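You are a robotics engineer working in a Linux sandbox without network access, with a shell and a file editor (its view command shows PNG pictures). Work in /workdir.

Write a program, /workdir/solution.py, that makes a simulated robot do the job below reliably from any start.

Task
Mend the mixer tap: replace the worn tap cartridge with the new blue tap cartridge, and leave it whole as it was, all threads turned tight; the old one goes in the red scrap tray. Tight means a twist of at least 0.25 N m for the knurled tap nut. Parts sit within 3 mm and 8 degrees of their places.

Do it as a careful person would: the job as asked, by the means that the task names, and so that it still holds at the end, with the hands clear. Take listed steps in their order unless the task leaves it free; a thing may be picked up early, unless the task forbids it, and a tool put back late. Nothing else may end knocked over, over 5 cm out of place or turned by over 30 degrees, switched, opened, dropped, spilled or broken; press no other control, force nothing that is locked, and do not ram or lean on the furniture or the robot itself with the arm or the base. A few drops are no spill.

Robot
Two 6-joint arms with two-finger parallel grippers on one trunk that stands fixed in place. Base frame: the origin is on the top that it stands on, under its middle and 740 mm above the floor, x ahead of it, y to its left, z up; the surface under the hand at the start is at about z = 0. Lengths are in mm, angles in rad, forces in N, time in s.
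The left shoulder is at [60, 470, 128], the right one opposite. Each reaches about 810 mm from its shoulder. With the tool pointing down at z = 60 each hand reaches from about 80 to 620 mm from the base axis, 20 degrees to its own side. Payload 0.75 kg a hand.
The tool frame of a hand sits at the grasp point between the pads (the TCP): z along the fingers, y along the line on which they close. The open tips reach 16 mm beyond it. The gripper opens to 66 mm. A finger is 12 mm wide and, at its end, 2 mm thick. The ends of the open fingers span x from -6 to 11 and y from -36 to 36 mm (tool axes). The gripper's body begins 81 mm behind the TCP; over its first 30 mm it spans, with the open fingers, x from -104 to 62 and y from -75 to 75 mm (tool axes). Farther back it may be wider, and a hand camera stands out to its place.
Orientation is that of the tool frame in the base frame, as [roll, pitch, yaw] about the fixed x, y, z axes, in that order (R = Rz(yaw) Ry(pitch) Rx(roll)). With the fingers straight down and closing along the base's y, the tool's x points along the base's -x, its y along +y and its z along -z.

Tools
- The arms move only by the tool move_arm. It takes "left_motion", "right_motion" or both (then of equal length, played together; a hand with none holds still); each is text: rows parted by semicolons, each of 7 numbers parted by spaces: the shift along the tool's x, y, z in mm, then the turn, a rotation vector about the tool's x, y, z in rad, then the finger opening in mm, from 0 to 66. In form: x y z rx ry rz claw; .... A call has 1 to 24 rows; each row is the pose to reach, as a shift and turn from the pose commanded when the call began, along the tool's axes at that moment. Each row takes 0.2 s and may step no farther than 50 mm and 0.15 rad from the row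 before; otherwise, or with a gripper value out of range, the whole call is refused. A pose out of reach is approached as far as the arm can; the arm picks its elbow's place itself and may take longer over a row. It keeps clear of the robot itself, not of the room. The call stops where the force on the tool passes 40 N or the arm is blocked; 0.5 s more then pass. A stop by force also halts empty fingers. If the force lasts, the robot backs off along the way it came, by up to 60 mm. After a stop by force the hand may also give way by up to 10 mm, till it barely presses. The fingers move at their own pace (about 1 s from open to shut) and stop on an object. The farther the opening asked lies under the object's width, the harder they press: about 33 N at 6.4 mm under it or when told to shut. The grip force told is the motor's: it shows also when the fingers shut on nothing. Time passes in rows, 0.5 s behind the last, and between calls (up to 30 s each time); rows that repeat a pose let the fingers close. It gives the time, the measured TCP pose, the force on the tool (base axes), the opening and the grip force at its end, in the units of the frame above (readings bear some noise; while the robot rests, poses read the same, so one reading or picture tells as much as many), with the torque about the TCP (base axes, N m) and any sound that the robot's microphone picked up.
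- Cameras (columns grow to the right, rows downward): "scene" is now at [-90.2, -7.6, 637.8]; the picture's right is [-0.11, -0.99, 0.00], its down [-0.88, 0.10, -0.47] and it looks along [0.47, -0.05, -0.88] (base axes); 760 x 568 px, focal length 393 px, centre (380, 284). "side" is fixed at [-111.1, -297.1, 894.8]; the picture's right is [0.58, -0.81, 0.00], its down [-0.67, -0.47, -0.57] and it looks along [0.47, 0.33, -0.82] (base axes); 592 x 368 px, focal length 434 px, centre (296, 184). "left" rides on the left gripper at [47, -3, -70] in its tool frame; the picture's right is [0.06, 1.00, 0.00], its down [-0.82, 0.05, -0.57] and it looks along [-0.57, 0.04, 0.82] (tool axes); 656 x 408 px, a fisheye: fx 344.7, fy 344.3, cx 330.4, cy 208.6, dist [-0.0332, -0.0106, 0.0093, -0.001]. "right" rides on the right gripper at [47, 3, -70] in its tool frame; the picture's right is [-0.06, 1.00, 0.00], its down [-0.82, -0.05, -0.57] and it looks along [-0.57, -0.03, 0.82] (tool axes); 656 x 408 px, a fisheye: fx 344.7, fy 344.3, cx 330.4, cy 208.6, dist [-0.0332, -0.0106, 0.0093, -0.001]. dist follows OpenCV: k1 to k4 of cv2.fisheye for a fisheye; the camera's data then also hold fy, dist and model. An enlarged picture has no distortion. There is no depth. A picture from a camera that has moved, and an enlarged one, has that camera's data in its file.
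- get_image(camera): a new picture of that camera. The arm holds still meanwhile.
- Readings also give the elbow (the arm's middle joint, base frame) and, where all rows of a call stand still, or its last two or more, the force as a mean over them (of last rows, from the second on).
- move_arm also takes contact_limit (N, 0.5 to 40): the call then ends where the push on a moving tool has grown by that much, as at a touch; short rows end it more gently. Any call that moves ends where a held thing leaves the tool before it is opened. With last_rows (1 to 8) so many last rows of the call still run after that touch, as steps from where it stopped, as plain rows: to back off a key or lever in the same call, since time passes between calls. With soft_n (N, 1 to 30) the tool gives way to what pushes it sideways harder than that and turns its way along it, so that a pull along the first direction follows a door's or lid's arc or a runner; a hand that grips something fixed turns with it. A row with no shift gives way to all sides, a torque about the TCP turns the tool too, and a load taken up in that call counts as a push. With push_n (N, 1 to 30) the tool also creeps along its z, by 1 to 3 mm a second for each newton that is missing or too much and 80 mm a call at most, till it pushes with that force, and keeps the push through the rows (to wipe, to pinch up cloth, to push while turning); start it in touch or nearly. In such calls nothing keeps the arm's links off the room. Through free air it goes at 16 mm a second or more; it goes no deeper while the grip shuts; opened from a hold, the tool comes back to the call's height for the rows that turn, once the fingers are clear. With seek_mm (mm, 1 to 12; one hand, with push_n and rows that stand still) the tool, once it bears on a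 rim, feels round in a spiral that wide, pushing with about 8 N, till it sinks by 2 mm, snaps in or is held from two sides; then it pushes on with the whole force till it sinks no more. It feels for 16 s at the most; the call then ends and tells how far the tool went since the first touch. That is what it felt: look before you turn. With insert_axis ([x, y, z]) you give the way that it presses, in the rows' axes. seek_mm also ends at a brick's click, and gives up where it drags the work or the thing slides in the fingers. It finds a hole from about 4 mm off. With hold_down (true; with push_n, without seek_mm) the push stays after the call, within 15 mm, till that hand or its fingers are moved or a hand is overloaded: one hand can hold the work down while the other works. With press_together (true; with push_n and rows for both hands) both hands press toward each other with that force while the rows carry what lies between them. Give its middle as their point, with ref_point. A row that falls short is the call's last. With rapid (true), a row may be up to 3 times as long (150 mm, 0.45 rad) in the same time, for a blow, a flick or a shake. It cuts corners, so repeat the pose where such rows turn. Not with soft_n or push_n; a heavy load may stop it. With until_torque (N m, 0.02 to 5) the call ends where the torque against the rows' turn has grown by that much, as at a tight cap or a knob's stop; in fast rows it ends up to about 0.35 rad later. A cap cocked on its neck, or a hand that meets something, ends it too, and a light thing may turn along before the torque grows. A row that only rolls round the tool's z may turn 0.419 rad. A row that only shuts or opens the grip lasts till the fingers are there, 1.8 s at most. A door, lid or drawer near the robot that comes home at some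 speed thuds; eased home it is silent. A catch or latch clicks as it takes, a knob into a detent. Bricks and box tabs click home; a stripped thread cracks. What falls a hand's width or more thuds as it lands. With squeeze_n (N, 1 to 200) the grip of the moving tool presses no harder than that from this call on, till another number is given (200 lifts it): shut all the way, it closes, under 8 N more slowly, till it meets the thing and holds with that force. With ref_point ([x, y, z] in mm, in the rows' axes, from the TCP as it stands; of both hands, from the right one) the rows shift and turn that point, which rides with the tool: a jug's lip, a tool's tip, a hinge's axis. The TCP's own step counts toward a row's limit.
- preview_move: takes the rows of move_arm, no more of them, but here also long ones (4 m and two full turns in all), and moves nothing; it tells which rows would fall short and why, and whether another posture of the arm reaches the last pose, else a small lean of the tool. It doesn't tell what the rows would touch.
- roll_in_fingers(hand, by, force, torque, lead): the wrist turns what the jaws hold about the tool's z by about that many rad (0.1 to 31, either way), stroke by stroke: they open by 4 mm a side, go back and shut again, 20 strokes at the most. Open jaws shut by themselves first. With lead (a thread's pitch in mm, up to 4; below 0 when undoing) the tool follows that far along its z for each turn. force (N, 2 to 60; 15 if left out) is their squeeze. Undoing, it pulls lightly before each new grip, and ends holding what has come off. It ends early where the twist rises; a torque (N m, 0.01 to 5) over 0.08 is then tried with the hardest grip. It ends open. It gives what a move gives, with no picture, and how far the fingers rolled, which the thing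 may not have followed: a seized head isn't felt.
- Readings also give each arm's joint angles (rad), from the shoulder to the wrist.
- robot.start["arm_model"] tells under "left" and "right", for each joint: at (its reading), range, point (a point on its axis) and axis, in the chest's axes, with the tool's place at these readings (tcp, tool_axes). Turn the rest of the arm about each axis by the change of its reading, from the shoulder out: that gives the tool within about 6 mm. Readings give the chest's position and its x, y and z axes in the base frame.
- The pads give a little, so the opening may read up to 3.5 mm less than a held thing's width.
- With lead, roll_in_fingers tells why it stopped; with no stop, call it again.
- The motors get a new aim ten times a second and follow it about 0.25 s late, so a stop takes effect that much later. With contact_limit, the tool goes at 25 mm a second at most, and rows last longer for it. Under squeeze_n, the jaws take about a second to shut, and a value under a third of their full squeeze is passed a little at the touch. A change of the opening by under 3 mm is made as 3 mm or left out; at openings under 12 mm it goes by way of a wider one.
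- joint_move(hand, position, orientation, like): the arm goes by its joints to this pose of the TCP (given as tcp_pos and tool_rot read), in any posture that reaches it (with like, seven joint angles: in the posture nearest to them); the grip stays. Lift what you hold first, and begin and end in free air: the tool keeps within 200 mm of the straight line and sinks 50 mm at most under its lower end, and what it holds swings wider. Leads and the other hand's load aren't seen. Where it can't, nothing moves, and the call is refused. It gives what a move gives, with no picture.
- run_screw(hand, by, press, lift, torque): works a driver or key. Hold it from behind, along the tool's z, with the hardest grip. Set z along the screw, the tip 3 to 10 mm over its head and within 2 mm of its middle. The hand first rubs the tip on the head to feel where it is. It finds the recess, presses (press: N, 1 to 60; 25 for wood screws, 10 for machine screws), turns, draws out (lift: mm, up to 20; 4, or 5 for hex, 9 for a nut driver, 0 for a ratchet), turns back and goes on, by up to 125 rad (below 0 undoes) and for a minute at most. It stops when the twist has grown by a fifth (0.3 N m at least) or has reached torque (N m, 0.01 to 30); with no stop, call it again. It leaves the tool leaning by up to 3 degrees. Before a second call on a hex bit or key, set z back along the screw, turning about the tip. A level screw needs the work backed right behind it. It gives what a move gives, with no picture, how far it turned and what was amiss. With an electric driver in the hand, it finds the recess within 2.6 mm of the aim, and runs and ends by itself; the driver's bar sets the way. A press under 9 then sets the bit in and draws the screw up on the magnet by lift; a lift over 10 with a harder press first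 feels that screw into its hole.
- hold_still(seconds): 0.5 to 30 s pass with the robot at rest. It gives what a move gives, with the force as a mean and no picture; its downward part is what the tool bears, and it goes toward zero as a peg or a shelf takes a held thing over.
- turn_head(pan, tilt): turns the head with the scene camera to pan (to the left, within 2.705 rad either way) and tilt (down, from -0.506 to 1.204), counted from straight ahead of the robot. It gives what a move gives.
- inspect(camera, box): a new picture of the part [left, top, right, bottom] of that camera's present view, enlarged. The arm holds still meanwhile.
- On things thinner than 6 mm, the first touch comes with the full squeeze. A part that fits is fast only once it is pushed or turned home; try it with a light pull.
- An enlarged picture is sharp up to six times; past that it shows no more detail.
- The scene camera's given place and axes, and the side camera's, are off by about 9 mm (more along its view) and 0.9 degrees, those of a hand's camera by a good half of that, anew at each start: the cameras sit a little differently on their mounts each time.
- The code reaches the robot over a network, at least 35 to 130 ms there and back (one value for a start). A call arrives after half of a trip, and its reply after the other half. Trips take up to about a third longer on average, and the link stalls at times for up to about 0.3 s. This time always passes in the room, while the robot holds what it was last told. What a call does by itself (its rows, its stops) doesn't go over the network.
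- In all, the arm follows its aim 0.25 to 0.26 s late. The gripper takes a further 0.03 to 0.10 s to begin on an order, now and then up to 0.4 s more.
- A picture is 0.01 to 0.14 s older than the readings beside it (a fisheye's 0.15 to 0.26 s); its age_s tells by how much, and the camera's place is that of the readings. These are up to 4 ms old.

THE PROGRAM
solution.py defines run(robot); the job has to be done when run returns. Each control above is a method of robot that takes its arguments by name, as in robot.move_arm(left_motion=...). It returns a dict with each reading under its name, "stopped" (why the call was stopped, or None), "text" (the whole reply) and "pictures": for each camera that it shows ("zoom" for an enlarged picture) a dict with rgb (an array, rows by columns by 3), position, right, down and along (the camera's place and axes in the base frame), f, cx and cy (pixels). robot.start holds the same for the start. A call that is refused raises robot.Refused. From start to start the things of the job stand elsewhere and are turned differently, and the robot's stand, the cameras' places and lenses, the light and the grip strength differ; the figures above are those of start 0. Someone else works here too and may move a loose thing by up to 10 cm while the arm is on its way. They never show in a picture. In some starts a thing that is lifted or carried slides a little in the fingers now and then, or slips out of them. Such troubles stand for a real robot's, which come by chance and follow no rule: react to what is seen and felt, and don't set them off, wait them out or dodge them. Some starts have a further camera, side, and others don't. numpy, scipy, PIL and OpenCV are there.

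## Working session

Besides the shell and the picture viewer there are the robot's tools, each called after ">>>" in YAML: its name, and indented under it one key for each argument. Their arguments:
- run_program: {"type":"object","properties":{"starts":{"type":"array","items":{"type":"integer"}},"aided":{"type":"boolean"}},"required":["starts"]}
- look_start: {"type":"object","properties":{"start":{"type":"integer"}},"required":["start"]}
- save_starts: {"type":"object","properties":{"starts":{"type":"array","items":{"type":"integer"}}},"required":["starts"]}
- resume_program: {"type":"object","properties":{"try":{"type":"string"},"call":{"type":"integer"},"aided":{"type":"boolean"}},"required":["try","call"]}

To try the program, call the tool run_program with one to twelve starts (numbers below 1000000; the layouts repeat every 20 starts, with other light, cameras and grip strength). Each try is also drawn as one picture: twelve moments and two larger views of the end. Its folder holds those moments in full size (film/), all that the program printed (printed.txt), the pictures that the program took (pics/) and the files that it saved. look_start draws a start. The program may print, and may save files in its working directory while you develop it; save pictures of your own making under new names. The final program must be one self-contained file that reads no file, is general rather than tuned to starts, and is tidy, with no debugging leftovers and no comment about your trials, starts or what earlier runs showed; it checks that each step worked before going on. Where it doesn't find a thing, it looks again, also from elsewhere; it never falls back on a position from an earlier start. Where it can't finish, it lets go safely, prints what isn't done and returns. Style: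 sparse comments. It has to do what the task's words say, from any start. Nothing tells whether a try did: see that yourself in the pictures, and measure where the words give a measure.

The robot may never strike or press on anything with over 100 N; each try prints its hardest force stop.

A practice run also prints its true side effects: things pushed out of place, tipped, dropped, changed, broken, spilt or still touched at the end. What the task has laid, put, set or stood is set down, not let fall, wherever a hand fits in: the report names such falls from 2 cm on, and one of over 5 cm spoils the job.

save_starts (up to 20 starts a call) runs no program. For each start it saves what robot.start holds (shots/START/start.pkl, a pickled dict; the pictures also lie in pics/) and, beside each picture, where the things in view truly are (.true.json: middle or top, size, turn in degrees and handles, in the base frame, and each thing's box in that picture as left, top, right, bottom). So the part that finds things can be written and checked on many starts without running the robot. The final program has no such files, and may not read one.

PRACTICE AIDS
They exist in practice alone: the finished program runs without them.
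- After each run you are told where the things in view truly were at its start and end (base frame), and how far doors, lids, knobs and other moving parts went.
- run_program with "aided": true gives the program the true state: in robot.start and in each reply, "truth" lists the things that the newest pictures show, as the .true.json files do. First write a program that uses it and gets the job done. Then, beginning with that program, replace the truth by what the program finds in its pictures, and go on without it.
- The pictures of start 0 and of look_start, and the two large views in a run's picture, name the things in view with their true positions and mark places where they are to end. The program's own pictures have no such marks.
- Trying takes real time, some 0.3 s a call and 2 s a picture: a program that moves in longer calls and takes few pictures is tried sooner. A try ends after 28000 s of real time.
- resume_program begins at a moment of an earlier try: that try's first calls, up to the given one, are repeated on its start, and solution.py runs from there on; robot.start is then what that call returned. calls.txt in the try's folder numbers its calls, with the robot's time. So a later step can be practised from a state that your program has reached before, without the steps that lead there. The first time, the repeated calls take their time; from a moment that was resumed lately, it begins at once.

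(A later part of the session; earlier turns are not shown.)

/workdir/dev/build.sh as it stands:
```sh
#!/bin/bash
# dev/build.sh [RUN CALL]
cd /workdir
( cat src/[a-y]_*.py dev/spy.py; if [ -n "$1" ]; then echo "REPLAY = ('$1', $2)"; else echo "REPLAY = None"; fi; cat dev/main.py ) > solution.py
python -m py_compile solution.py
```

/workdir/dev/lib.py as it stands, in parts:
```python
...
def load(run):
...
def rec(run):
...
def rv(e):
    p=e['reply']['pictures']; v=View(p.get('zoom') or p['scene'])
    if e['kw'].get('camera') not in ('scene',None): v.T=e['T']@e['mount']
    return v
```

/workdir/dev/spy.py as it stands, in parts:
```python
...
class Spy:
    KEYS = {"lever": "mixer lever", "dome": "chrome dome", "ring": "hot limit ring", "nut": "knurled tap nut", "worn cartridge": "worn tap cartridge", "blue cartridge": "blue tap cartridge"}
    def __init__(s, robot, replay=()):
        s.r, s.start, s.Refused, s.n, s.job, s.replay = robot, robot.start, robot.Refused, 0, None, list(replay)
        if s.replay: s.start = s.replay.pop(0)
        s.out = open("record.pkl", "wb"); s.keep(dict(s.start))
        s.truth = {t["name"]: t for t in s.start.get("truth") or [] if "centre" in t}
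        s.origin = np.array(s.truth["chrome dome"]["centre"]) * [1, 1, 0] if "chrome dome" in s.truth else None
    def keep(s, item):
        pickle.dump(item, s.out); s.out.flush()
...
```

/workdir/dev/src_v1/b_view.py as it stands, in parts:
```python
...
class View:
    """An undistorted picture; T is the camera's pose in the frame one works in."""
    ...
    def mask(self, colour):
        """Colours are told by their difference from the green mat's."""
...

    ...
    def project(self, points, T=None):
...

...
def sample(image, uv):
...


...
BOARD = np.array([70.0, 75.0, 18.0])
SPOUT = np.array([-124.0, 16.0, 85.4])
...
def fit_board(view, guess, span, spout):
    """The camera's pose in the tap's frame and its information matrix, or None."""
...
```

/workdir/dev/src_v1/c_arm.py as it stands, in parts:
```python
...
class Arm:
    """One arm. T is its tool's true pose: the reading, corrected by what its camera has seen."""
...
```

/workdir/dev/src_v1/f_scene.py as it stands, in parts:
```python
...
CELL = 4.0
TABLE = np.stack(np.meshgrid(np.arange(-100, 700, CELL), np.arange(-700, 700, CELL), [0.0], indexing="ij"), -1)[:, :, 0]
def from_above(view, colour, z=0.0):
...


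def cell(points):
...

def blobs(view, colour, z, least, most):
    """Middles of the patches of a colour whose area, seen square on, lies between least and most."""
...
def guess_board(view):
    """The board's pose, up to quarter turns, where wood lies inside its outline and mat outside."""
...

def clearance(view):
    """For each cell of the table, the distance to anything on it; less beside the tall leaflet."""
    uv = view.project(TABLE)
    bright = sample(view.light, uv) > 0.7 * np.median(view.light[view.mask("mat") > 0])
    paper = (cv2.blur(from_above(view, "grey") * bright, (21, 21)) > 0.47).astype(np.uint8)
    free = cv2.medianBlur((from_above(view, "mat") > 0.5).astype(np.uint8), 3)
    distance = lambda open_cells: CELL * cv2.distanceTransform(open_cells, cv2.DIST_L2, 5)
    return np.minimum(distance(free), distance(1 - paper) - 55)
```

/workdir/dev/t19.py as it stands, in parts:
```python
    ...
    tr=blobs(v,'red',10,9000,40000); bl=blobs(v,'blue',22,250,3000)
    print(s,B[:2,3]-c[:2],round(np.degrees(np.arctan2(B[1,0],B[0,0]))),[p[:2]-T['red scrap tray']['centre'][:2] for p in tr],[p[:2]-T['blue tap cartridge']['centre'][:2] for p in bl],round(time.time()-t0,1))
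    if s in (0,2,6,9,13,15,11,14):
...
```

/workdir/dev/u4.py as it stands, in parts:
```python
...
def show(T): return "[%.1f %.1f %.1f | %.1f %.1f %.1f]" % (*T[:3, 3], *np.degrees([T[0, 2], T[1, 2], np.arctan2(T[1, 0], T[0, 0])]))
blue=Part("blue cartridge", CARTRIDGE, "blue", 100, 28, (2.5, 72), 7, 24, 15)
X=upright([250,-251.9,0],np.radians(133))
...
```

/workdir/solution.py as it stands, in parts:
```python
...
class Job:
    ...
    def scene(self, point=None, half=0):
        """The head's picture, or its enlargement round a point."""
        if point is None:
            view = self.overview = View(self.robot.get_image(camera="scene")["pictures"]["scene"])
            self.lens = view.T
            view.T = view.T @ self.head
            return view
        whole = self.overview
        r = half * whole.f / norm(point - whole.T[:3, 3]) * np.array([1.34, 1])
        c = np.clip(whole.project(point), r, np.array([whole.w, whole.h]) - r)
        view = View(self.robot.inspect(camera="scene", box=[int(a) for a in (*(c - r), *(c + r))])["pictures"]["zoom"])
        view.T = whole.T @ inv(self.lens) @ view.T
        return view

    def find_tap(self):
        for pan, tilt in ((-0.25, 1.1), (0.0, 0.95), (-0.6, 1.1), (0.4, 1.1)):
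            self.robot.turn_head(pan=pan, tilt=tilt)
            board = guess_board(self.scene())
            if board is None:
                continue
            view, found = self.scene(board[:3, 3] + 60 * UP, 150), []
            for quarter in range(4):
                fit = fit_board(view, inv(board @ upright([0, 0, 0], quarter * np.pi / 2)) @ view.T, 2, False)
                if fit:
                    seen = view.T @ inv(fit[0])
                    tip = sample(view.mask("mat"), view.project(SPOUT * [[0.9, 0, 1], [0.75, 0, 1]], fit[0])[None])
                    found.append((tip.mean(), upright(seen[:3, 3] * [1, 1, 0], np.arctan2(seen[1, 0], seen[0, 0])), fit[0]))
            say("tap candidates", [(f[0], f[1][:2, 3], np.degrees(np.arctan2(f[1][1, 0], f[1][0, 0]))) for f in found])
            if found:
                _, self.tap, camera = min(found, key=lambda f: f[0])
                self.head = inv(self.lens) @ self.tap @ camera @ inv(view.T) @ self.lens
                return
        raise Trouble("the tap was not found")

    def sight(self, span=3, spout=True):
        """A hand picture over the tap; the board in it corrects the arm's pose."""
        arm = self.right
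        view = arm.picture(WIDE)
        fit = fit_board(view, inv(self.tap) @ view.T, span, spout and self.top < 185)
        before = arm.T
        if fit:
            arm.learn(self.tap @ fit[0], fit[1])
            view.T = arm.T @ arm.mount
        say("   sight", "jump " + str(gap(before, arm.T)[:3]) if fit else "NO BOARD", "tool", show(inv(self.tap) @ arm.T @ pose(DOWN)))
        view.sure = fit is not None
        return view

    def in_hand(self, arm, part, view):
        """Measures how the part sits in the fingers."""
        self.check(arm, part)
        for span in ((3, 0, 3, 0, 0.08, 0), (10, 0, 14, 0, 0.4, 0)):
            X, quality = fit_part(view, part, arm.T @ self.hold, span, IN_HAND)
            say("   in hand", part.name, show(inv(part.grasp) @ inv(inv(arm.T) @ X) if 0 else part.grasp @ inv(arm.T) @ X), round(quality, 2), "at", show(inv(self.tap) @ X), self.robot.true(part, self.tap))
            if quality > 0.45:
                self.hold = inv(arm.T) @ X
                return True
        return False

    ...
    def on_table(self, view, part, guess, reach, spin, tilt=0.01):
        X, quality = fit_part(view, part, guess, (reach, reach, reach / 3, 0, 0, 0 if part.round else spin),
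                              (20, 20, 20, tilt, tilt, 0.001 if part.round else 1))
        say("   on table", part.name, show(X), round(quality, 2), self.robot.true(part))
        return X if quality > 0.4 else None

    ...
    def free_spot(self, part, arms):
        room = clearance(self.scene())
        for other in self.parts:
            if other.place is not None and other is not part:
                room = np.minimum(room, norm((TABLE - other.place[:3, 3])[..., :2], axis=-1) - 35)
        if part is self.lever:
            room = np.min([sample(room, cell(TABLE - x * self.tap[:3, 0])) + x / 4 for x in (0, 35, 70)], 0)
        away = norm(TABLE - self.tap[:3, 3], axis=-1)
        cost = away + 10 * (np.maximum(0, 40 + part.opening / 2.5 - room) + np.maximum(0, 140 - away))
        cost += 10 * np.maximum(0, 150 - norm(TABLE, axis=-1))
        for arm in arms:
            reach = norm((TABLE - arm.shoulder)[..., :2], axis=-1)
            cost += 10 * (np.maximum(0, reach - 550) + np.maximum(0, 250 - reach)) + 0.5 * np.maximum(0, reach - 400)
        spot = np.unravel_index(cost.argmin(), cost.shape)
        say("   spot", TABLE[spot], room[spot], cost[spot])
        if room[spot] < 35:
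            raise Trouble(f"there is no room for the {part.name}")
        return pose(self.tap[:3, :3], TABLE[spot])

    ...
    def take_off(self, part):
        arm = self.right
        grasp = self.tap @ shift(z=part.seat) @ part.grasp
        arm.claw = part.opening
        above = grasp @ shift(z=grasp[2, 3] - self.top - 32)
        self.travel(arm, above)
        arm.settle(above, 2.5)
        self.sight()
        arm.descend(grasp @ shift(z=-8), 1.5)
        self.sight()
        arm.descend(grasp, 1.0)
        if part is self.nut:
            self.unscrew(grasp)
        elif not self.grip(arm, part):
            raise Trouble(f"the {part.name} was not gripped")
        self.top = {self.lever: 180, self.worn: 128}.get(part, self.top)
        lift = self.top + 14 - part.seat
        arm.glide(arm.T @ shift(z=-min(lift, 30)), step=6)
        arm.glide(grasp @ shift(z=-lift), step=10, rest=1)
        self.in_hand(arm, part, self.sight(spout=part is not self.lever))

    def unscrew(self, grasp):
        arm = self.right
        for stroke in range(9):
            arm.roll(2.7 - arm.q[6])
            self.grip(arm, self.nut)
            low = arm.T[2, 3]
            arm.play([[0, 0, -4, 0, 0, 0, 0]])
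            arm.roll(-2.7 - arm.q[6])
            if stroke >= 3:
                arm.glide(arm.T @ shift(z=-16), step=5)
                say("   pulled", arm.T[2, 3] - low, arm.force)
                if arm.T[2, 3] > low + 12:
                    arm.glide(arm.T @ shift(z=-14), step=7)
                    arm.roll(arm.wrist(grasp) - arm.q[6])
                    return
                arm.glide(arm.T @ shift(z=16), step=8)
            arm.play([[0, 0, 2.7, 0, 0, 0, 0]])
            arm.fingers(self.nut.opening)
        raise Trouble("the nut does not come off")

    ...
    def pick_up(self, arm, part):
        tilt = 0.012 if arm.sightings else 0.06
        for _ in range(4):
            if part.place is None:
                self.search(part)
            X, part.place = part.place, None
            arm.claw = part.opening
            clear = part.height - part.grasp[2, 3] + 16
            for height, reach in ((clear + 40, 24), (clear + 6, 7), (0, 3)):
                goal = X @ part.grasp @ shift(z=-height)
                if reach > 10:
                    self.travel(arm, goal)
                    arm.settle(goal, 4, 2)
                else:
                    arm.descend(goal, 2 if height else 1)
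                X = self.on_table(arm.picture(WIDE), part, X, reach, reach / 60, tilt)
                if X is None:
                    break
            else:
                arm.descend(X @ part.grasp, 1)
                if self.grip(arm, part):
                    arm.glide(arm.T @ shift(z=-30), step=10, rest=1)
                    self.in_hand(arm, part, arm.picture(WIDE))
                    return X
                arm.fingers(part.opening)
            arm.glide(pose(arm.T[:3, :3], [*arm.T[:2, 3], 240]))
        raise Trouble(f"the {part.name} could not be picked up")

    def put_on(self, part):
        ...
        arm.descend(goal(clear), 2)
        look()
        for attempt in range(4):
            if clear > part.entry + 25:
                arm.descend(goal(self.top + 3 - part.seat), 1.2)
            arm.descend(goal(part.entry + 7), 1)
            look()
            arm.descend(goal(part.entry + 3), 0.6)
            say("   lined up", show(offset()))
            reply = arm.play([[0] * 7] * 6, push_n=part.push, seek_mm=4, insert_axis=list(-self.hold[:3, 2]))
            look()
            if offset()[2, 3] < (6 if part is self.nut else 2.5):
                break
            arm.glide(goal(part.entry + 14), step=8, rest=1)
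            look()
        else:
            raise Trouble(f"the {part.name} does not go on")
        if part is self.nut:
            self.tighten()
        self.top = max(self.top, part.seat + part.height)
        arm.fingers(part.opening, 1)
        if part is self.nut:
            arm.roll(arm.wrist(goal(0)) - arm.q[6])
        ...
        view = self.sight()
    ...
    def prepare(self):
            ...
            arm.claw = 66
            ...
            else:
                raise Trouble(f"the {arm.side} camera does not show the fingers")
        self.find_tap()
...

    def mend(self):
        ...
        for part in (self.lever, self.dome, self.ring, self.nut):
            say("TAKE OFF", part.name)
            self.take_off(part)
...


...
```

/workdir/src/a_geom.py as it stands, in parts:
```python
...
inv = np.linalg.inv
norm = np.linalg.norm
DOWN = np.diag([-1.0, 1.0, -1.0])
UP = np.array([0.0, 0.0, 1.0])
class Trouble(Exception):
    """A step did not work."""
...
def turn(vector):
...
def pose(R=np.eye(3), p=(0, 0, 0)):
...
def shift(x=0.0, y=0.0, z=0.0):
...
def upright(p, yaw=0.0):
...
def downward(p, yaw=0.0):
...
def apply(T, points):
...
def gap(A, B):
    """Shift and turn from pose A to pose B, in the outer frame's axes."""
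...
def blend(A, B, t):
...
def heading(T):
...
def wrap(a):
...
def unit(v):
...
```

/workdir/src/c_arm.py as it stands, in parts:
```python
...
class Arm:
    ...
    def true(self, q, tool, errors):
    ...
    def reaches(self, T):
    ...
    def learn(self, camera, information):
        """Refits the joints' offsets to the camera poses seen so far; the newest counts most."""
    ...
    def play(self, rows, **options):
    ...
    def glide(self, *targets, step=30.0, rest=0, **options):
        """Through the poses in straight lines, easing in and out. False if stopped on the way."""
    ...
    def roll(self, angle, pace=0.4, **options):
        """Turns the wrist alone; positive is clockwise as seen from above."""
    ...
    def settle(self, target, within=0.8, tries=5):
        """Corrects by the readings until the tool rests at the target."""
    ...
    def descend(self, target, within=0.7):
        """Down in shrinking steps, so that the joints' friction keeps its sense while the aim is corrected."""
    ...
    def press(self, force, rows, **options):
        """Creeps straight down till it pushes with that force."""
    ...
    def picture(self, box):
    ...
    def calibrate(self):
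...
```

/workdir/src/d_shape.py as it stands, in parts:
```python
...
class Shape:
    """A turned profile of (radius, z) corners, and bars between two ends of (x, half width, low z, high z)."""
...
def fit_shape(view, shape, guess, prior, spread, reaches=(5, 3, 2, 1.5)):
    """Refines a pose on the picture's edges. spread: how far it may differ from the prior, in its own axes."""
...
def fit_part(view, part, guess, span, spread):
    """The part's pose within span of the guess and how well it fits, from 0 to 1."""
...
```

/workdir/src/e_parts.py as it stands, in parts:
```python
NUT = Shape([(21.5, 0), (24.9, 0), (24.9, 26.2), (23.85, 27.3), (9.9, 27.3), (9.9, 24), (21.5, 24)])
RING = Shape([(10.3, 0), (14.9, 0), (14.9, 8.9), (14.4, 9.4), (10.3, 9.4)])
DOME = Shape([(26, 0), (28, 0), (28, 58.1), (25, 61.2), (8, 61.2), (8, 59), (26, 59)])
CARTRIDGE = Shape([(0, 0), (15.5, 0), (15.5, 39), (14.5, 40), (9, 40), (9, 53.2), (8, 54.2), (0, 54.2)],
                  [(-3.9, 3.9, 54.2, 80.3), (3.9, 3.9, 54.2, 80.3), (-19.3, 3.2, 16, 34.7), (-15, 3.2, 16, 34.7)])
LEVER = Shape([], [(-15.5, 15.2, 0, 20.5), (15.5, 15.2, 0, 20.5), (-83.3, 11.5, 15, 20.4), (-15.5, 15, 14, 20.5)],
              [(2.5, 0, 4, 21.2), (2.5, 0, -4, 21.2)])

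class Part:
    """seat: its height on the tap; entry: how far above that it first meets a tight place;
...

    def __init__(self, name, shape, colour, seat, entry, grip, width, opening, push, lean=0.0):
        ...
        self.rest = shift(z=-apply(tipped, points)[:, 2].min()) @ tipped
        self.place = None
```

```bash
cd /workdir && python - <<'E'
s=open('src/e_parts.py').read()
a=s.index('LEVER = '); b=s.index('class Part')
s=s[:a]+'''LEVER = Shape([], [(-15.5, 15.1, 0, 19.4), (15.5, 15.1, 0, 19.4), (-83.3, 11.4, 15, 19.4), (-15.5, 14.9, 14, 19.4),
                   (-14.8, 14, 19.4, 20.5), (14.4, 14, 19.4, 20.5), (-82.2, 10.3, 19.4, 20.5), (-16.2, 13.8, 19.4, 20.5)],
              [(2.5, 0, 4, 21.2), (2.5, 0, -4, 21.2)])
WHOLE_TAP = Shape([], [(-83.3, 11.4, 182, 187), (15.5, 15.1, 181, 187), (-124, 16, 75, 85.4), (-28, 16, 70, 85.4)])


'''+s[b:]
open('src/e_parts.py','w').write(s)

s=open('src/f_scene.py').read()
a=s.index('def clearance')
s=s[:a]+'''def distance(free):
    """For each cell of the table, how far it is to one that is not free."""
    return CELL * cv2.distanceTransform(free.astype(np.uint8), cv2.DIST_L2, 5)


def from_leaflet(view):
    bright = sample(view.light, view.project(TABLE)) > 0.7 * np.median(view.light[view.mask("mat") > 0])
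    return distance(cv2.blur(from_above(view, "grey") * bright, (21, 21)) < 0.47)


def hand_points(opening):
    """Points on the fingers, the camera and the gripper's body, in the tool frame."""
    fingers = [[x, side * (opening / 2 + y), 16 - t] for t in np.linspace(0, 97, 20) for side in (-1, 1)
               for x in np.linspace(-1.6 - 0.167 * t, 8.7 + 0.249 * t, 3) for y in (0, 2 + 0.284 * t)]
    block = lambda *ranges: np.stack(np.meshgrid(*[np.linspace(*r) for r in ranges]), -1).reshape(-1, 3)
    return np.vstack([fingers, block((35, 70, 3), (-22, 22, 4), (-62, -81, 2)), block((-104, 62, 9), (-75, 75, 8), (-81, -141, 3))])


'''
open('src/f_scene.py','w').write(s)
E
cat > src/g_job.py <<'E'
# ---------------------------------------------------------------- the job

WIDE = [110, 0, 550, 240]
ON_TAP = (20, 20, 20, 0.01, 0.01, 1)
IN_HAND = (20, 0.5, 20, 0.008, 0.2, 0.02)
HEAD_POSES = ((-0.25, 1.1), (0.3, 1.1), (-0.7, 1.1), (0.0, 0.85))


class Job:
    def __init__(self, robot):
        self.robot = robot
        self.right, self.left = Arm(robot, "right"), Arm(robot, "left")
        self.lever = Part("lever", LEVER, "grey", 167, 13.5, (2, 17), 31, 48, 18, lean=0.2)
        self.dome = Part("dome", DOME, "grey", 100, 44, (2, 48), 54.5, 66, 5)
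        self.ring = Part("ring", RING, "red", 144, 10.5, (2, 17), 28, 44, 4)
        self.nut = Part("nut", NUT, "brass", 117, 13, (0.5, 20), 48, 64, 6)
        self.worn = Part("worn cartridge", CARTRIDGE, "wood", 100, 28, (2.5, 72), 7, 30, 12)
        self.new = Part("blue cartridge", CARTRIDGE, "blue", 100, 28, (2.5, 72), 7, 30, 12)
        self.parts = [self.lever, self.dome, self.ring, self.nut, self.worn, self.new]
        self.stack = [self.worn, self.nut, self.ring, self.dome, self.lever]
        self.tap, self.head, self.hold = None, np.eye(4), None

    @property
    def top(self):
        return max([128] + [part.seat + part.height for part in self.stack])

    # ------------------------------------------------------------ looking

    def scene(self, point=None, half=0):
        """The head's picture, or its enlargement round a point."""
        if point is None:
            view = self.overview = View(self.robot.get_image(camera="scene")["pictures"]["scene"])
            self.lens = view.T
            view.T = view.T @ self.head
            return view
        whole = self.overview
        r = half * whole.f / norm(point - whole.T[:3, 3]) * np.array([1.34, 1])
        c = np.clip(whole.project(point), r, np.array([whole.w, whole.h]) - r)
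        view = View(self.robot.inspect(camera="scene", box=[int(a) for a in (*(c - r), *(c + r))])["pictures"]["zoom"])
        view.T = whole.T @ inv(self.lens) @ view.T
        return view

    def look_round(self, look, what):
        """Tries the look from one head pose after another."""
        for pan, tilt in HEAD_POSES:
            self.robot.turn_head(pan=pan, tilt=tilt)
            self.robot.hold_still(seconds=0.5)
            found = look(self.scene())
            if found is not None:
                if (pan, tilt) != HEAD_POSES[0]:
                    self.robot.turn_head(pan=HEAD_POSES[0][0], tilt=HEAD_POSES[0][1])
                return found
        raise Trouble(f"the {what} was not found")

    def find_tap(self, whole):
        board = guess_board(whole)
        if board is None:
            return None
        view, found = self.scene(board[:3, 3] + 60 * UP, 150), []
        for quarter in range(4):
            fit = fit_board(view, inv(board @ upright([0, 0, 0], quarter * np.pi / 2)) @ view.T, 2, False)
            if fit:
                seen = view.T @ inv(fit[0])
                found.append((fit_shape(view, WHOLE_TAP, seen, seen, np.array([1, 1, 1, 0.01, 0.01, 0.02]))[1], seen))
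        say("tap candidates", [(round(f[0], 2), show(f[1])) for f in found])
        if not found:
            return None
        _, seen = max(found, key=lambda f: f[0])
        tap = upright(seen[:3, 3] * [1, 1, 0], heading(seen))
        self.head = inv(self.lens) @ tap @ inv(seen) @ self.lens
        return tap

    def find_tray(self, whole):
        places = blobs(whole, "red", 10, 9000, 40000)
        return places[0] if places else None

    def find_part(self, whole, part):
        places = blobs(whole, part.colour, part.height / 2, 200, 4500)
        for place in sorted(places, key=lambda p: norm(p - part.last))[:4]:
            close = self.scene(place, 70)
            for seen in blobs(close, part.colour, part.height * (0.27 if part.shape is CARTRIDGE else 0.9), 200, 4500):
                if norm(seen - place) < 35:
                    tries = [fit_part(close, part, upright(seen * [1, 1, 0], yaw) @ part.rest, (10, 10, 0, 0, 0, 0 if part.round else 0.3), (20, 20, 1, 0.01, 0.01, 1))
                             for yaw in np.arange(0, 0.1 if part.round else 2 * np.pi, np.pi / 6)]
                    X, quality = max(tries, key=lambda t: t[1])
                    say("   search", part.name, show(X), np.array([t[1] for t in tries]), self.robot.true(part))
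                    if quality > 0.4:
                        return X
        return None

    def search(self, part):
        self.park(self.right)
        self.park(self.left)
        X = self.look_round(lambda whole: self.find_part(whole, part), part.name)
        part.lay(X[:3, 3], heading(self.tap if part.round else X))

    def sight(self, span=3):
        """A hand picture over the tap; the board in it corrects the arm's pose."""
        arm = self.right
        view = arm.picture(WIDE)
        fit = fit_board(view, inv(self.tap) @ view.T, span, self.lever not in self.stack + [arm.load])
        before = arm.T
        if fit:
            arm.learn(self.tap @ fit[0], fit[1])
            view.T = arm.T @ arm.mount
        say("   sight", "jump " + str(gap(before, arm.T)[:3]) if fit else "NO BOARD", "tool", show(inv(self.tap) @ arm.T @ pose(DOWN)))
        view.sure = fit is not None
        return view

    def in_hand(self, arm, view):
        """Measures how the part sits in the fingers."""
        part = arm.load
        for span in ((3, 0, 3, 0, 0.08, 0), (10, 0, 14, 0, 0.4, 0)):
            X, quality = fit_part(view, part, arm.T @ self.hold, span, IN_HAND)
            say("   in hand", part.name, show(part.grasp @ inv(arm.T) @ X), round(quality, 2), "at", show(inv(self.tap) @ X), self.robot.true(part, self.tap))
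            if quality > 0.45:
                self.hold = inv(arm.T) @ X
                return True
        return False

    def on_table(self, arm, part, guess, reach):
        view, tilt = arm.picture(WIDE), 0.012 if arm.sightings else 0.06
        X, quality = fit_part(view, part, guess, (reach, reach, reach / 3, 0, 0, 0 if part.round else reach / 60),
                              (20, 20, 20, tilt, tilt, 0.001 if part.round else 1))
        say("   on table", part.name, show(X), round(quality, 2), self.robot.true(part))
        if quality < 0.45:
            return None
        if not arm.sightings:
            arm.learn(guess @ inv(X) @ view.T, np.diag([0.1] * 3 + [4000] * 3))
            X = arm.T @ arm.mount @ inv(view.T) @ X
        return X

    def free_spot(self, part, arms):
        """Where the part can stand with room for the hand, well within the arms' reach."""
        room = distance(cv2.medianBlur(from_above(self.scene(), "mat"), 3) > 0.5)
        for other in self.parts:
            if other.place is not None and other is not part:
                room = np.minimum(room, norm((TABLE - other.place[:3, 3])[..., :2], axis=-1) - 35)
        if part is self.lever:
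            room = np.min([sample(room, cell(TABLE - x * self.tap[:3, 0])) + x / 4 for x in (0, 35, 70)], 0)
        away = norm(TABLE - self.tap[:3, 3], axis=-1)
        short = lambda value, least: np.maximum(0, least - value)
        cost = 0.3 * away + 2 * short(room, 70) + 20 * short(room, 45) + short(away, 190) + 20 * short(away, 135)
        cost += short(self.leaflet, 200) + 20 * short(self.leaflet, 120) + 20 * short(norm(TABLE, axis=-1), 140)
        for arm in arms:
            reach = norm((TABLE - arm.shoulder)[..., :2], axis=-1)
            cost += short(-reach, -430) + 20 * short(-reach, -540) + short(reach, 310) + 20 * short(reach, 250)
        spot = np.unravel_index(cost.argmin(), cost.shape)
        say("   spot", TABLE[spot], room[spot], cost[spot])
        if room[spot] < 35:
            raise Trouble(f"there is no room for the {part.name}")
        return pose(self.tap[:3, :3], TABLE[spot])

    def room(self, T, opening, part):
        """How far the hand at T keeps from everything but the part."""
        points = apply(T, hand_points(opening))
        boxes = [(self.tap, -BOARD, BOARD), (self.tap, [-28, -28, 0], [28, 28, self.top]), (self.tap, SPOUT * [1, -1, 0.7], SPOUT * [0, 1, 1])]
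        boxes += [(p.place, p.points.min(0), p.points.max(0)) for p in self.parts if p.place is not None and p is not part]
        least = min(points[:, 2].min() + 8, sample(self.leaflet, cell(points)[None]).min())
        for X, low, high in boxes:
            local = apply(inv(X), points)
            least = min(least, norm(local - np.clip(local, low, high), axis=1).min())
        return least

    # ------------------------------------------------------------ moving

    def travel(self, arm, goal):
        """To the goal, over whatever stands in between."""
        hang = 16 if not arm.load else max(16, -apply(pose(goal[:3, :3]) @ self.hold, arm.load.points)[:, 2].min())
        path = [blend(arm.T, goal, t) for t in np.linspace(0, 1, 2 + int(norm(gap(arm.T, goal)[:2]) / 25))]
        for T in path:
            need = hang + np.interp(norm((T - self.tap)[:2, 3]), [70, 130], [self.top + 20, SPOUT[2] + 15])
            wrist = apply(T, [0, 0, -200]) - arm.shoulder
            T[2, 3] += min(max(0, need - T[2, 3]), np.sqrt(max(0, 585 ** 2 - wrist[:2] @ wrist[:2])) - wrist[2])
        if not arm.glide(*(path if len(path) > 2 else []), goal, rest=1):
            raise Trouble(f"the {arm.side} arm was stopped on its way")

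    @staticmethod
    def lookout(arm):
        return downward([300, np.sign(arm.shoulder[1]) * 400, 280])

    def park(self, arm):
        if norm(gap(arm.T, self.lookout(arm))[:3]) > 100:
            self.travel(arm, self.lookout(arm))

    def grip(self, arm, part, grasp):
        arm.fingers(0, 1)
        self.hold = inv(grasp)
        arm.load = part if abs(arm.width - part.width) < 3.5 else None
        return arm.load is not None

    def let_go(self, arm, opening, lift):
        before, arm.load = arm.T, None
        arm.fingers(opening, 1)
        arm.glide(before @ shift(z=-lift), step=12, rest=1)

    # ------------------------------------------------------------ on the table

    def choose_grasp(self, part, arms):
        """Of the ways to take the part where it lies, the plainest that leaves room: arm, grasp and opening."""
        count = 12 if part.round else 4 if part.shape is CARTRIDGE else 2
        options = []
        for k in range(count):
            yaw = wrap(2 * np.pi * k / count)
            for lean in (0, 0.3, -0.3, 0.55, -0.55):
                for opening in (part.opening, max(part.width + 10, part.opening - 12)):
                    grasp = upright([0, 0, 0], yaw) @ part.grasp @ pose(turn([0, lean, 0]))
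                    room = self.room(part.place @ grasp, opening, part)
                    cost = 10 * abs(lean) + abs(yaw) / 2 + 3 * (k and not part.round) + (part.opening - opening) / 8 + 3 * max(0, 7 - room)
                    options += [(cost + 8 * i, arm, grasp, opening, room) for i, arm in enumerate(arms) if room > 1]
        for _, arm, grasp, opening, room in sorted(options, key=lambda option: option[0]):
            if all(arm.reaches(part.place @ grasp @ shift(z=-height)) for height in (0, 80)):
                say("   grasp", arm.side, show(grasp @ inv(part.grasp)), opening, room)
                return arm, grasp, opening
        raise Trouble(f"the {part.name} is out of reach")

    def pick_up(self, arm, part, grasp):
        X, part.place = part.place, None
        clear = part.height - grasp[2, 3] + 16
        for height, reach in ((clear + 40, 24), (clear + 6, 7), (0, 3)):
            goal = X @ grasp @ shift(z=-height)
            if reach > 10:
                self.travel(arm, goal)
                arm.settle(goal, 4, 2)
            else:
                arm.descend(goal, 2 if height else 1)
            X = self.on_table(arm, part, X, reach)
            if X is None:
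                break
        else:
            opening = arm.claw
            arm.descend(X @ grasp, 1)
            if self.grip(arm, part, grasp):
                p = apply(inv(self.tap), X[:3, 3]) * [1, 1, 0]
                away = self.tap[:3, :3] @ (p - np.clip(p, SPOUT * [1, -1, 0], SPOUT * [0, 1, 0]))
                aside = unit(away) * max(0, 45 - norm(away))
                arm.glide(shift(z=12) @ arm.T, pose(p=aside + 14 * UP) @ arm.T, pose(p=aside + 30 * UP) @ arm.T, step=10, rest=1)
                self.in_hand(arm, arm.picture(WIDE))
                return True
            arm.fingers(opening)
        arm.glide(arm.T @ shift(z=-40))
        return False

    def set_down(self, arm, spot):
        part = arm.load
        self.travel(arm, shift(z=20) @ spot @ inv(self.hold))
        self.in_hand(arm, arm.picture(WIDE))
        arm.descend(shift(z=6) @ spot @ inv(self.hold), 4)
        for _ in range(5):
            before = arm.T
            arm.press(4, 5)
            if gap(arm.T, before)[2] < 1.5 and (arm.T @ self.hold)[2, 3] < spot[2, 3] + 6:
                break
        X = arm.T @ self.hold
        say("   down", show(X), self.robot.true(part))
        part.lay(X[:3, 3], heading(X))
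        self.let_go(arm, part.opening, part.height - self.hold[2, 3] + 35)

    def fetch(self, arm, part):
        """Ends with the part in this arm's fingers, held the way it goes on the tap."""
        other = self.left if arm is self.right else self.right
        for _ in range(8):
            if part.place is None:
                self.search(part)
            taker, grasp, opening = self.choose_grasp(part, (arm, other))
            self.park(other if taker is arm else arm)
            taker.claw = opening
            if self.pick_up(taker, part, grasp):
                if part.round:
                    grasp = upright([0, 0, 0], -heading(grasp @ inv(part.grasp))) @ grasp
                    self.hold = self.hold @ upright([0, 0, 0], -heading(part.grasp @ self.hold))
                if taker is arm and np.allclose(grasp, part.grasp):
                    return
                self.set_down(taker, self.free_spot(part, {arm, taker}))
        raise Trouble(f"the {part.name} could not be picked up")

    def scrap(self):
        arm = self.left
        self.park(self.right)
        tray = self.look_round(self.find_tray, "scrap tray")
        self.fetch(arm, self.worn)
        for _ in range(4):
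            self.travel(arm, upright([*tray[:2], 45], heading(self.tap)) @ inv(self.hold))
            view = arm.picture([0, 0, 656, 300])
            depth = distance(from_above(view, "mat", 20) < 0.5) * (from_above(view, "red", 20) > 0.5)
            merit = np.minimum(depth, 55) - 0.2 * norm(TABLE - tray, axis=-1)
            spot = np.unravel_index(merit.argmax(), merit.shape)
            say("   tray", tray, TABLE[spot], depth[spot])
            if depth[spot] > 45 and norm((TABLE[spot] - tray)[:2]) < 35:
                self.set_down(arm, upright(TABLE[spot] + 4 * UP, heading(self.tap)))
                return self.park(arm)
            self.park(arm)
            tray = self.look_round(self.find_tray, "scrap tray")
        raise Trouble("the scrap tray does not stay in place")

    # ------------------------------------------------------------ on the tap

    def take_off(self, part):
        arm = self.right
        grasp = self.tap @ shift(z=part.seat) @ part.grasp
        arm.claw = part.opening
        above = grasp @ shift(z=grasp[2, 3] - self.top - 32)
        self.travel(arm, above)
        arm.settle(above, 2.5)
        self.sight()
        arm.descend(grasp @ shift(z=-8), 1.5)
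        self.sight()
        arm.descend(grasp, 1.0)
        if part is self.nut:
            self.unscrew(grasp)
        elif not self.grip(arm, part, part.grasp):
            raise Trouble(f"the {part.name} was not gripped")
        self.stack.remove(part)
        lift = self.top + 14 - part.seat
        arm.glide(shift(z=min(lift, 30)) @ arm.T, step=6)
        arm.glide(grasp @ shift(z=-lift), step=10, rest=1)
        self.in_hand(arm, self.sight())

    def unscrew(self, grasp):
        arm = self.right
        for stroke in range(9):
            arm.roll(2.7 - arm.q[5])
            self.grip(arm, self.nut, self.nut.grasp)
            low = arm.T[2, 3]
            arm.play([[0, 0, -4, 0, 0, 0, 0]])
            arm.roll(-2.7 - arm.q[5])
            if stroke >= 3:
                arm.glide(arm.T @ shift(z=-16), step=5)
                say("   pulled", arm.T[2, 3] - low, arm.force)
                if arm.T[2, 3] > low + 12:
                    arm.glide(arm.T @ shift(z=-14), step=7)
                    arm.roll(arm.wrist(grasp) - arm.q[5])
                    return
                arm.glide(arm.T @ shift(z=16), step=8)
            arm.play([[0, 0, 2.7, 0, 0, 0, 0]])
            arm.load = None
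            arm.fingers(self.nut.opening)
        raise Trouble("the nut does not come off")

    def put_on(self, part):
        arm = self.right
        goal = lambda height: self.tap @ shift(z=part.seat + height) @ inv(self.hold)
        offset = lambda: inv(self.tap @ shift(z=part.seat)) @ arm.T @ self.hold
        look = lambda: self.in_hand(arm, self.sight())
        clear = self.top + 14 - part.seat
        self.travel(arm, goal(clear + 10))
        arm.descend(goal(clear), 2)
        look()
        for attempt in range(4):
            if offset()[2, 3] > max(part.entry + 25, clear - 8):
                arm.descend(goal(clear - 11), 1.2)
            arm.descend(goal(part.entry + 7), 1)
            look()
            arm.descend(goal(part.entry + 3), 0.6)
            say("   lined up", show(offset()))
            for _ in range(6):
                before = arm.T
                arm.press(part.push, 6, **({"seek_mm": 3} if attempt else {}))
                say("   pressed", show(offset()), arm.force)
                if gap(arm.T, before)[2] < 1.5 or attempt:
                    break
            look()
            if offset()[2, 3] < (6.5 if part is self.nut else 2.5):
                break
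            arm.glide(goal(part.entry + 14), step=8, rest=1)
            look()
        else:
            raise Trouble(f"the {part.name} does not go on")
        if part is self.nut:
            self.tighten()
        self.stack.append(part)
        self.let_go(arm, 66, 0)
        if part is self.nut:
            arm.roll(arm.wrist(goal(0)) - arm.q[5])
        arm.glide(goal(0) @ shift(z=goal(0)[2, 3] - self.top - 35), step=12, rest=1)
        view = self.sight()
        X, quality = fit_part(view, part, self.tap @ shift(z=part.seat), (3, 3, 10, 0, 0, 0), ON_TAP)
        say("   SEATED", part.name, show(inv(self.tap @ shift(z=part.seat)) @ X), quality, self.robot.true(part, self.tap))

    def tighten(self):
        arm = self.right
        arm.roll(-2.7 - arm.q[5], push_n=4)
        for stroke in range(8):
            reply = arm.roll(2.7 - arm.q[5], 0.3, push_n=4, until_torque=0.35)
            say("   turned", show(inv(self.tap) @ arm.T @ pose(DOWN)), arm.q[5], reply["stopped"])
            if reply["stopped"]:
                break
            arm.load = None
            arm.fingers(self.nut.opening)
            arm.roll(-2.7 - arm.q[5])
            self.grip(arm, self.nut, inv(self.hold))
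            self.scene(); say(self.robot.true(self.nut, self.tap))
        for i in range(5):
            arm.roll(0.08); self.scene(); say("   more", arm.q[5], arm.torque, self.robot.true(self.nut, self.tap))

    # ------------------------------------------------------------ the whole

    def prepare(self):
        for arm in (self.left, self.right):
            arm.claw = 66
            for dx in (0, 50, -40, 90):
                arm.glide(shift(x=dx) @ self.lookout(arm), rest=1)
                if arm.calibrate():
                    break
            else:
                raise Trouble(f"the {arm.side} camera does not show the fingers")
        self.tap = self.look_round(self.find_tap, "tap")
        self.leaflet = from_leaflet(self.scene())
        for part in self.parts:
            part.last = self.tap[:3, 3]
        self.search(self.new)
        self.travel(self.right, self.tap @ downward([-15, 0, 285]))
        self.sight(10)

    def mend(self):
        self.prepare()
        for part in self.stack[::-1]:
            say("TAKE OFF", part.name)
            self.take_off(part)
            self.set_down(self.right, self.free_spot(part, (self.right, self.left) if part is self.worn else (self.right,)))
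        say("SCRAP")
        self.scrap()
        for part in (self.new, self.nut, self.ring, self.dome, self.lever):
            say("PUT ON", part.name)
            self.fetch(self.right, part)
            self.put_on(part)
        self.park(self.right)


E
python - <<'E'
s=open('/workdir/src/e_parts.py').read()
s=s.replace('''        self.place = None
''','''        self.place = self.last = None

    def lay(self, p, yaw):
        self.place, self.last = upright(p * [1, 1, 0], yaw) @ self.rest, p
''')
open('/workdir/src/e_parts.py','w').write(s)
E
cat > dev/u6.py <<'E'
exec(open('/workdir/dev/lib.py').read())
def show(T): return "[%.1f %.1f %.1f | %.1f %.1f %.1f]" % (*T[:3, 3], *np.degrees([T[0, 2], T[1, 2], np.arctan2(T[1, 0], T[0, 0])]))
say=print
R=rec('011')
es=[e for e in R[1:12] if 'pictures' in e['reply'] and e['kw'].get('camera')=='scene']
class Rb:
    start=R[0]
    def get_image(s,**k): return es[0]['reply']
    def inspect(s,**k): return es[1]['reply']
J=Job(Rb()); print(show(J.find_tap(J.scene())))
E
python dev/u6.py; dev/build.sh
```

```text
tap candidates [(np.float64(0.47), '[291.1 -107.1 -0.1 | 1.0 0.6 -0.3]'), (np.float64(0.12), '[276.2 -101.1 41.3 | 0.2 0.5 89.8]'), (np.float64(0.21), '[291.1 -107.1 -0.1 | 1.0 0.6 179.7]'), (np.float64(0.11), '[276.2 -101.1 41.3 | 0.2 0.5 -90.2]')]
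[291.1 -107.1 -0.0 | 0.0 0.0 -0.3]
```

>>> run_program:
  starts: [1,5]
  aided: true

```text
start 1: the program ran to its end; ended at 375 s after 272 calls; force stops 1, the hardest at 47 N; side effects: bt nut is still touched; picture: runs/012_start1/film.png
truly, at the start (base frame, mm): blue tap cartridge middle [260.0, -246.0, 40.0], turned 42.0 degrees; chrome dome middle [300.0, -100.0, 131.0], turned -90.0 degrees; mixer lever middle [266.0, -100.0, 178.0], turned -90.0 degrees; red scrap tray top [270.0, 230.0, 4.0], turned -90.0 degrees; mixer tap leaflet middle [497.0, 7.0, 133.0], turned -94.0 degrees; red scrap tray middle [270.0, 230.0, 13.0], turned -90.0 degrees
truly, at the end (base frame, mm): blue tap cartridge middle [298.0, -99.0, 140.0], turned -89.0 degrees; knurled tap nut middle [300.0, -100.0, 135.0], turned 156.0 degrees; hot limit ring middle [366.0, -393.0, 5.0], turned -89.0 degrees; chrome dome middle [145.0, -29.0, 31.0], turned -90.0 degrees; mixer lever middle [75.0, -130.0, 7.0], turned -89.0 degrees; worn tap cartridge middle [262.0, 241.0, 44.0], turned -90.0 degrees; red scrap tray top [270.0, 230.0, 4.0], turned -90.0 degrees; mixer tap leaflet middle [497.0, 7.0, 133.0], turned -94.0 degrees; red scrap tray middle [270.0, 230.0, 13.0], turned -90.0 degrees
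line 1081, in put_on
    self.tighten()
    ~~~~~~~~~~~~^^
  File "solution.py", line 1093, in tighten
    arm.roll(-2.7 - arm.q[5], push_n=4)
    ~~~~~~~~^^^^^^^^^^^^^^^^^^^^^^^^^^^
  File "solution.py", line 443, in roll
    return self.play([[0, 0, 0, 0, 0, angle * (i + 1) / count, self.claw] for i in range(count)], **options)
           ~~~~~~~~~^^^^^^^^^^^^^^^^^^^^^^^^^^^^^^^^^^^^^^^^^^^^^^^^^^^^^^^^^^^^^^^^^^^^^^^^^^^^^^^^^^^^^^^^
  File "solution.py", line 389, in play
    raise Lost(f"the {self.load.name} slipped out of the fingers")
<run_path>.Lost: the nut slipped out of the fingers

start 5: the program ran to its end; ended at 10 s after 10 calls; force stops 0; side effects: none; picture: runs/012_start5/film.png
truly, at the start (base frame, mm): blue tap cartridge middle [127.0, -115.0, 40.0], turned 137.0 degrees; chrome dome middle [250.0, -150.0, 131.0], turned -90.0 degrees; mixer lever middle [215.0, -150.0, 178.0], turned -90.0 degrees; red scrap tray top [220.0, 180.0, 4.0], turned -90.0 degrees; mixer tap leaflet middle [474.0, -280.0, 133.0], turned -100.0 degrees; red scrap tray middle [220.0, 180.0, 13.0], turned -90.0 degrees
truly, at the end (base frame, mm): blue tap cartridge middle [127.0, -115.0, 40.0], turned 137.0 degrees; chrome dome middle [250.0, -150.0, 131.0], turned -90.0 degrees; mixer lever middle [215.0, -150.0, 178.0], turned -90.0 degrees; red scrap tray top [220.0, 180.0, 4.0], turned -90.0 degrees; mixer tap leaflet middle [474.0, -280.0, 133.0], turned -100.0 degrees; red scrap tray middle [220.0, 180.0, 13.0], turned -90.0 degrees
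Traceback (most recent call last):
  File "solution.py", line 1206, in run
    spy.job.mend()
    ~~~~~~~~~~~~^^
  File "solution.py", line 1127, in mend
    self.prepare()
    ~~~~~~~~~~~~^^
  File "solution.py", line 1117, in prepare
    raise Trouble(f"the {arm.side} camera does not show the fingers")
<run_path>.Trouble: the right camera does not show the fingers
```

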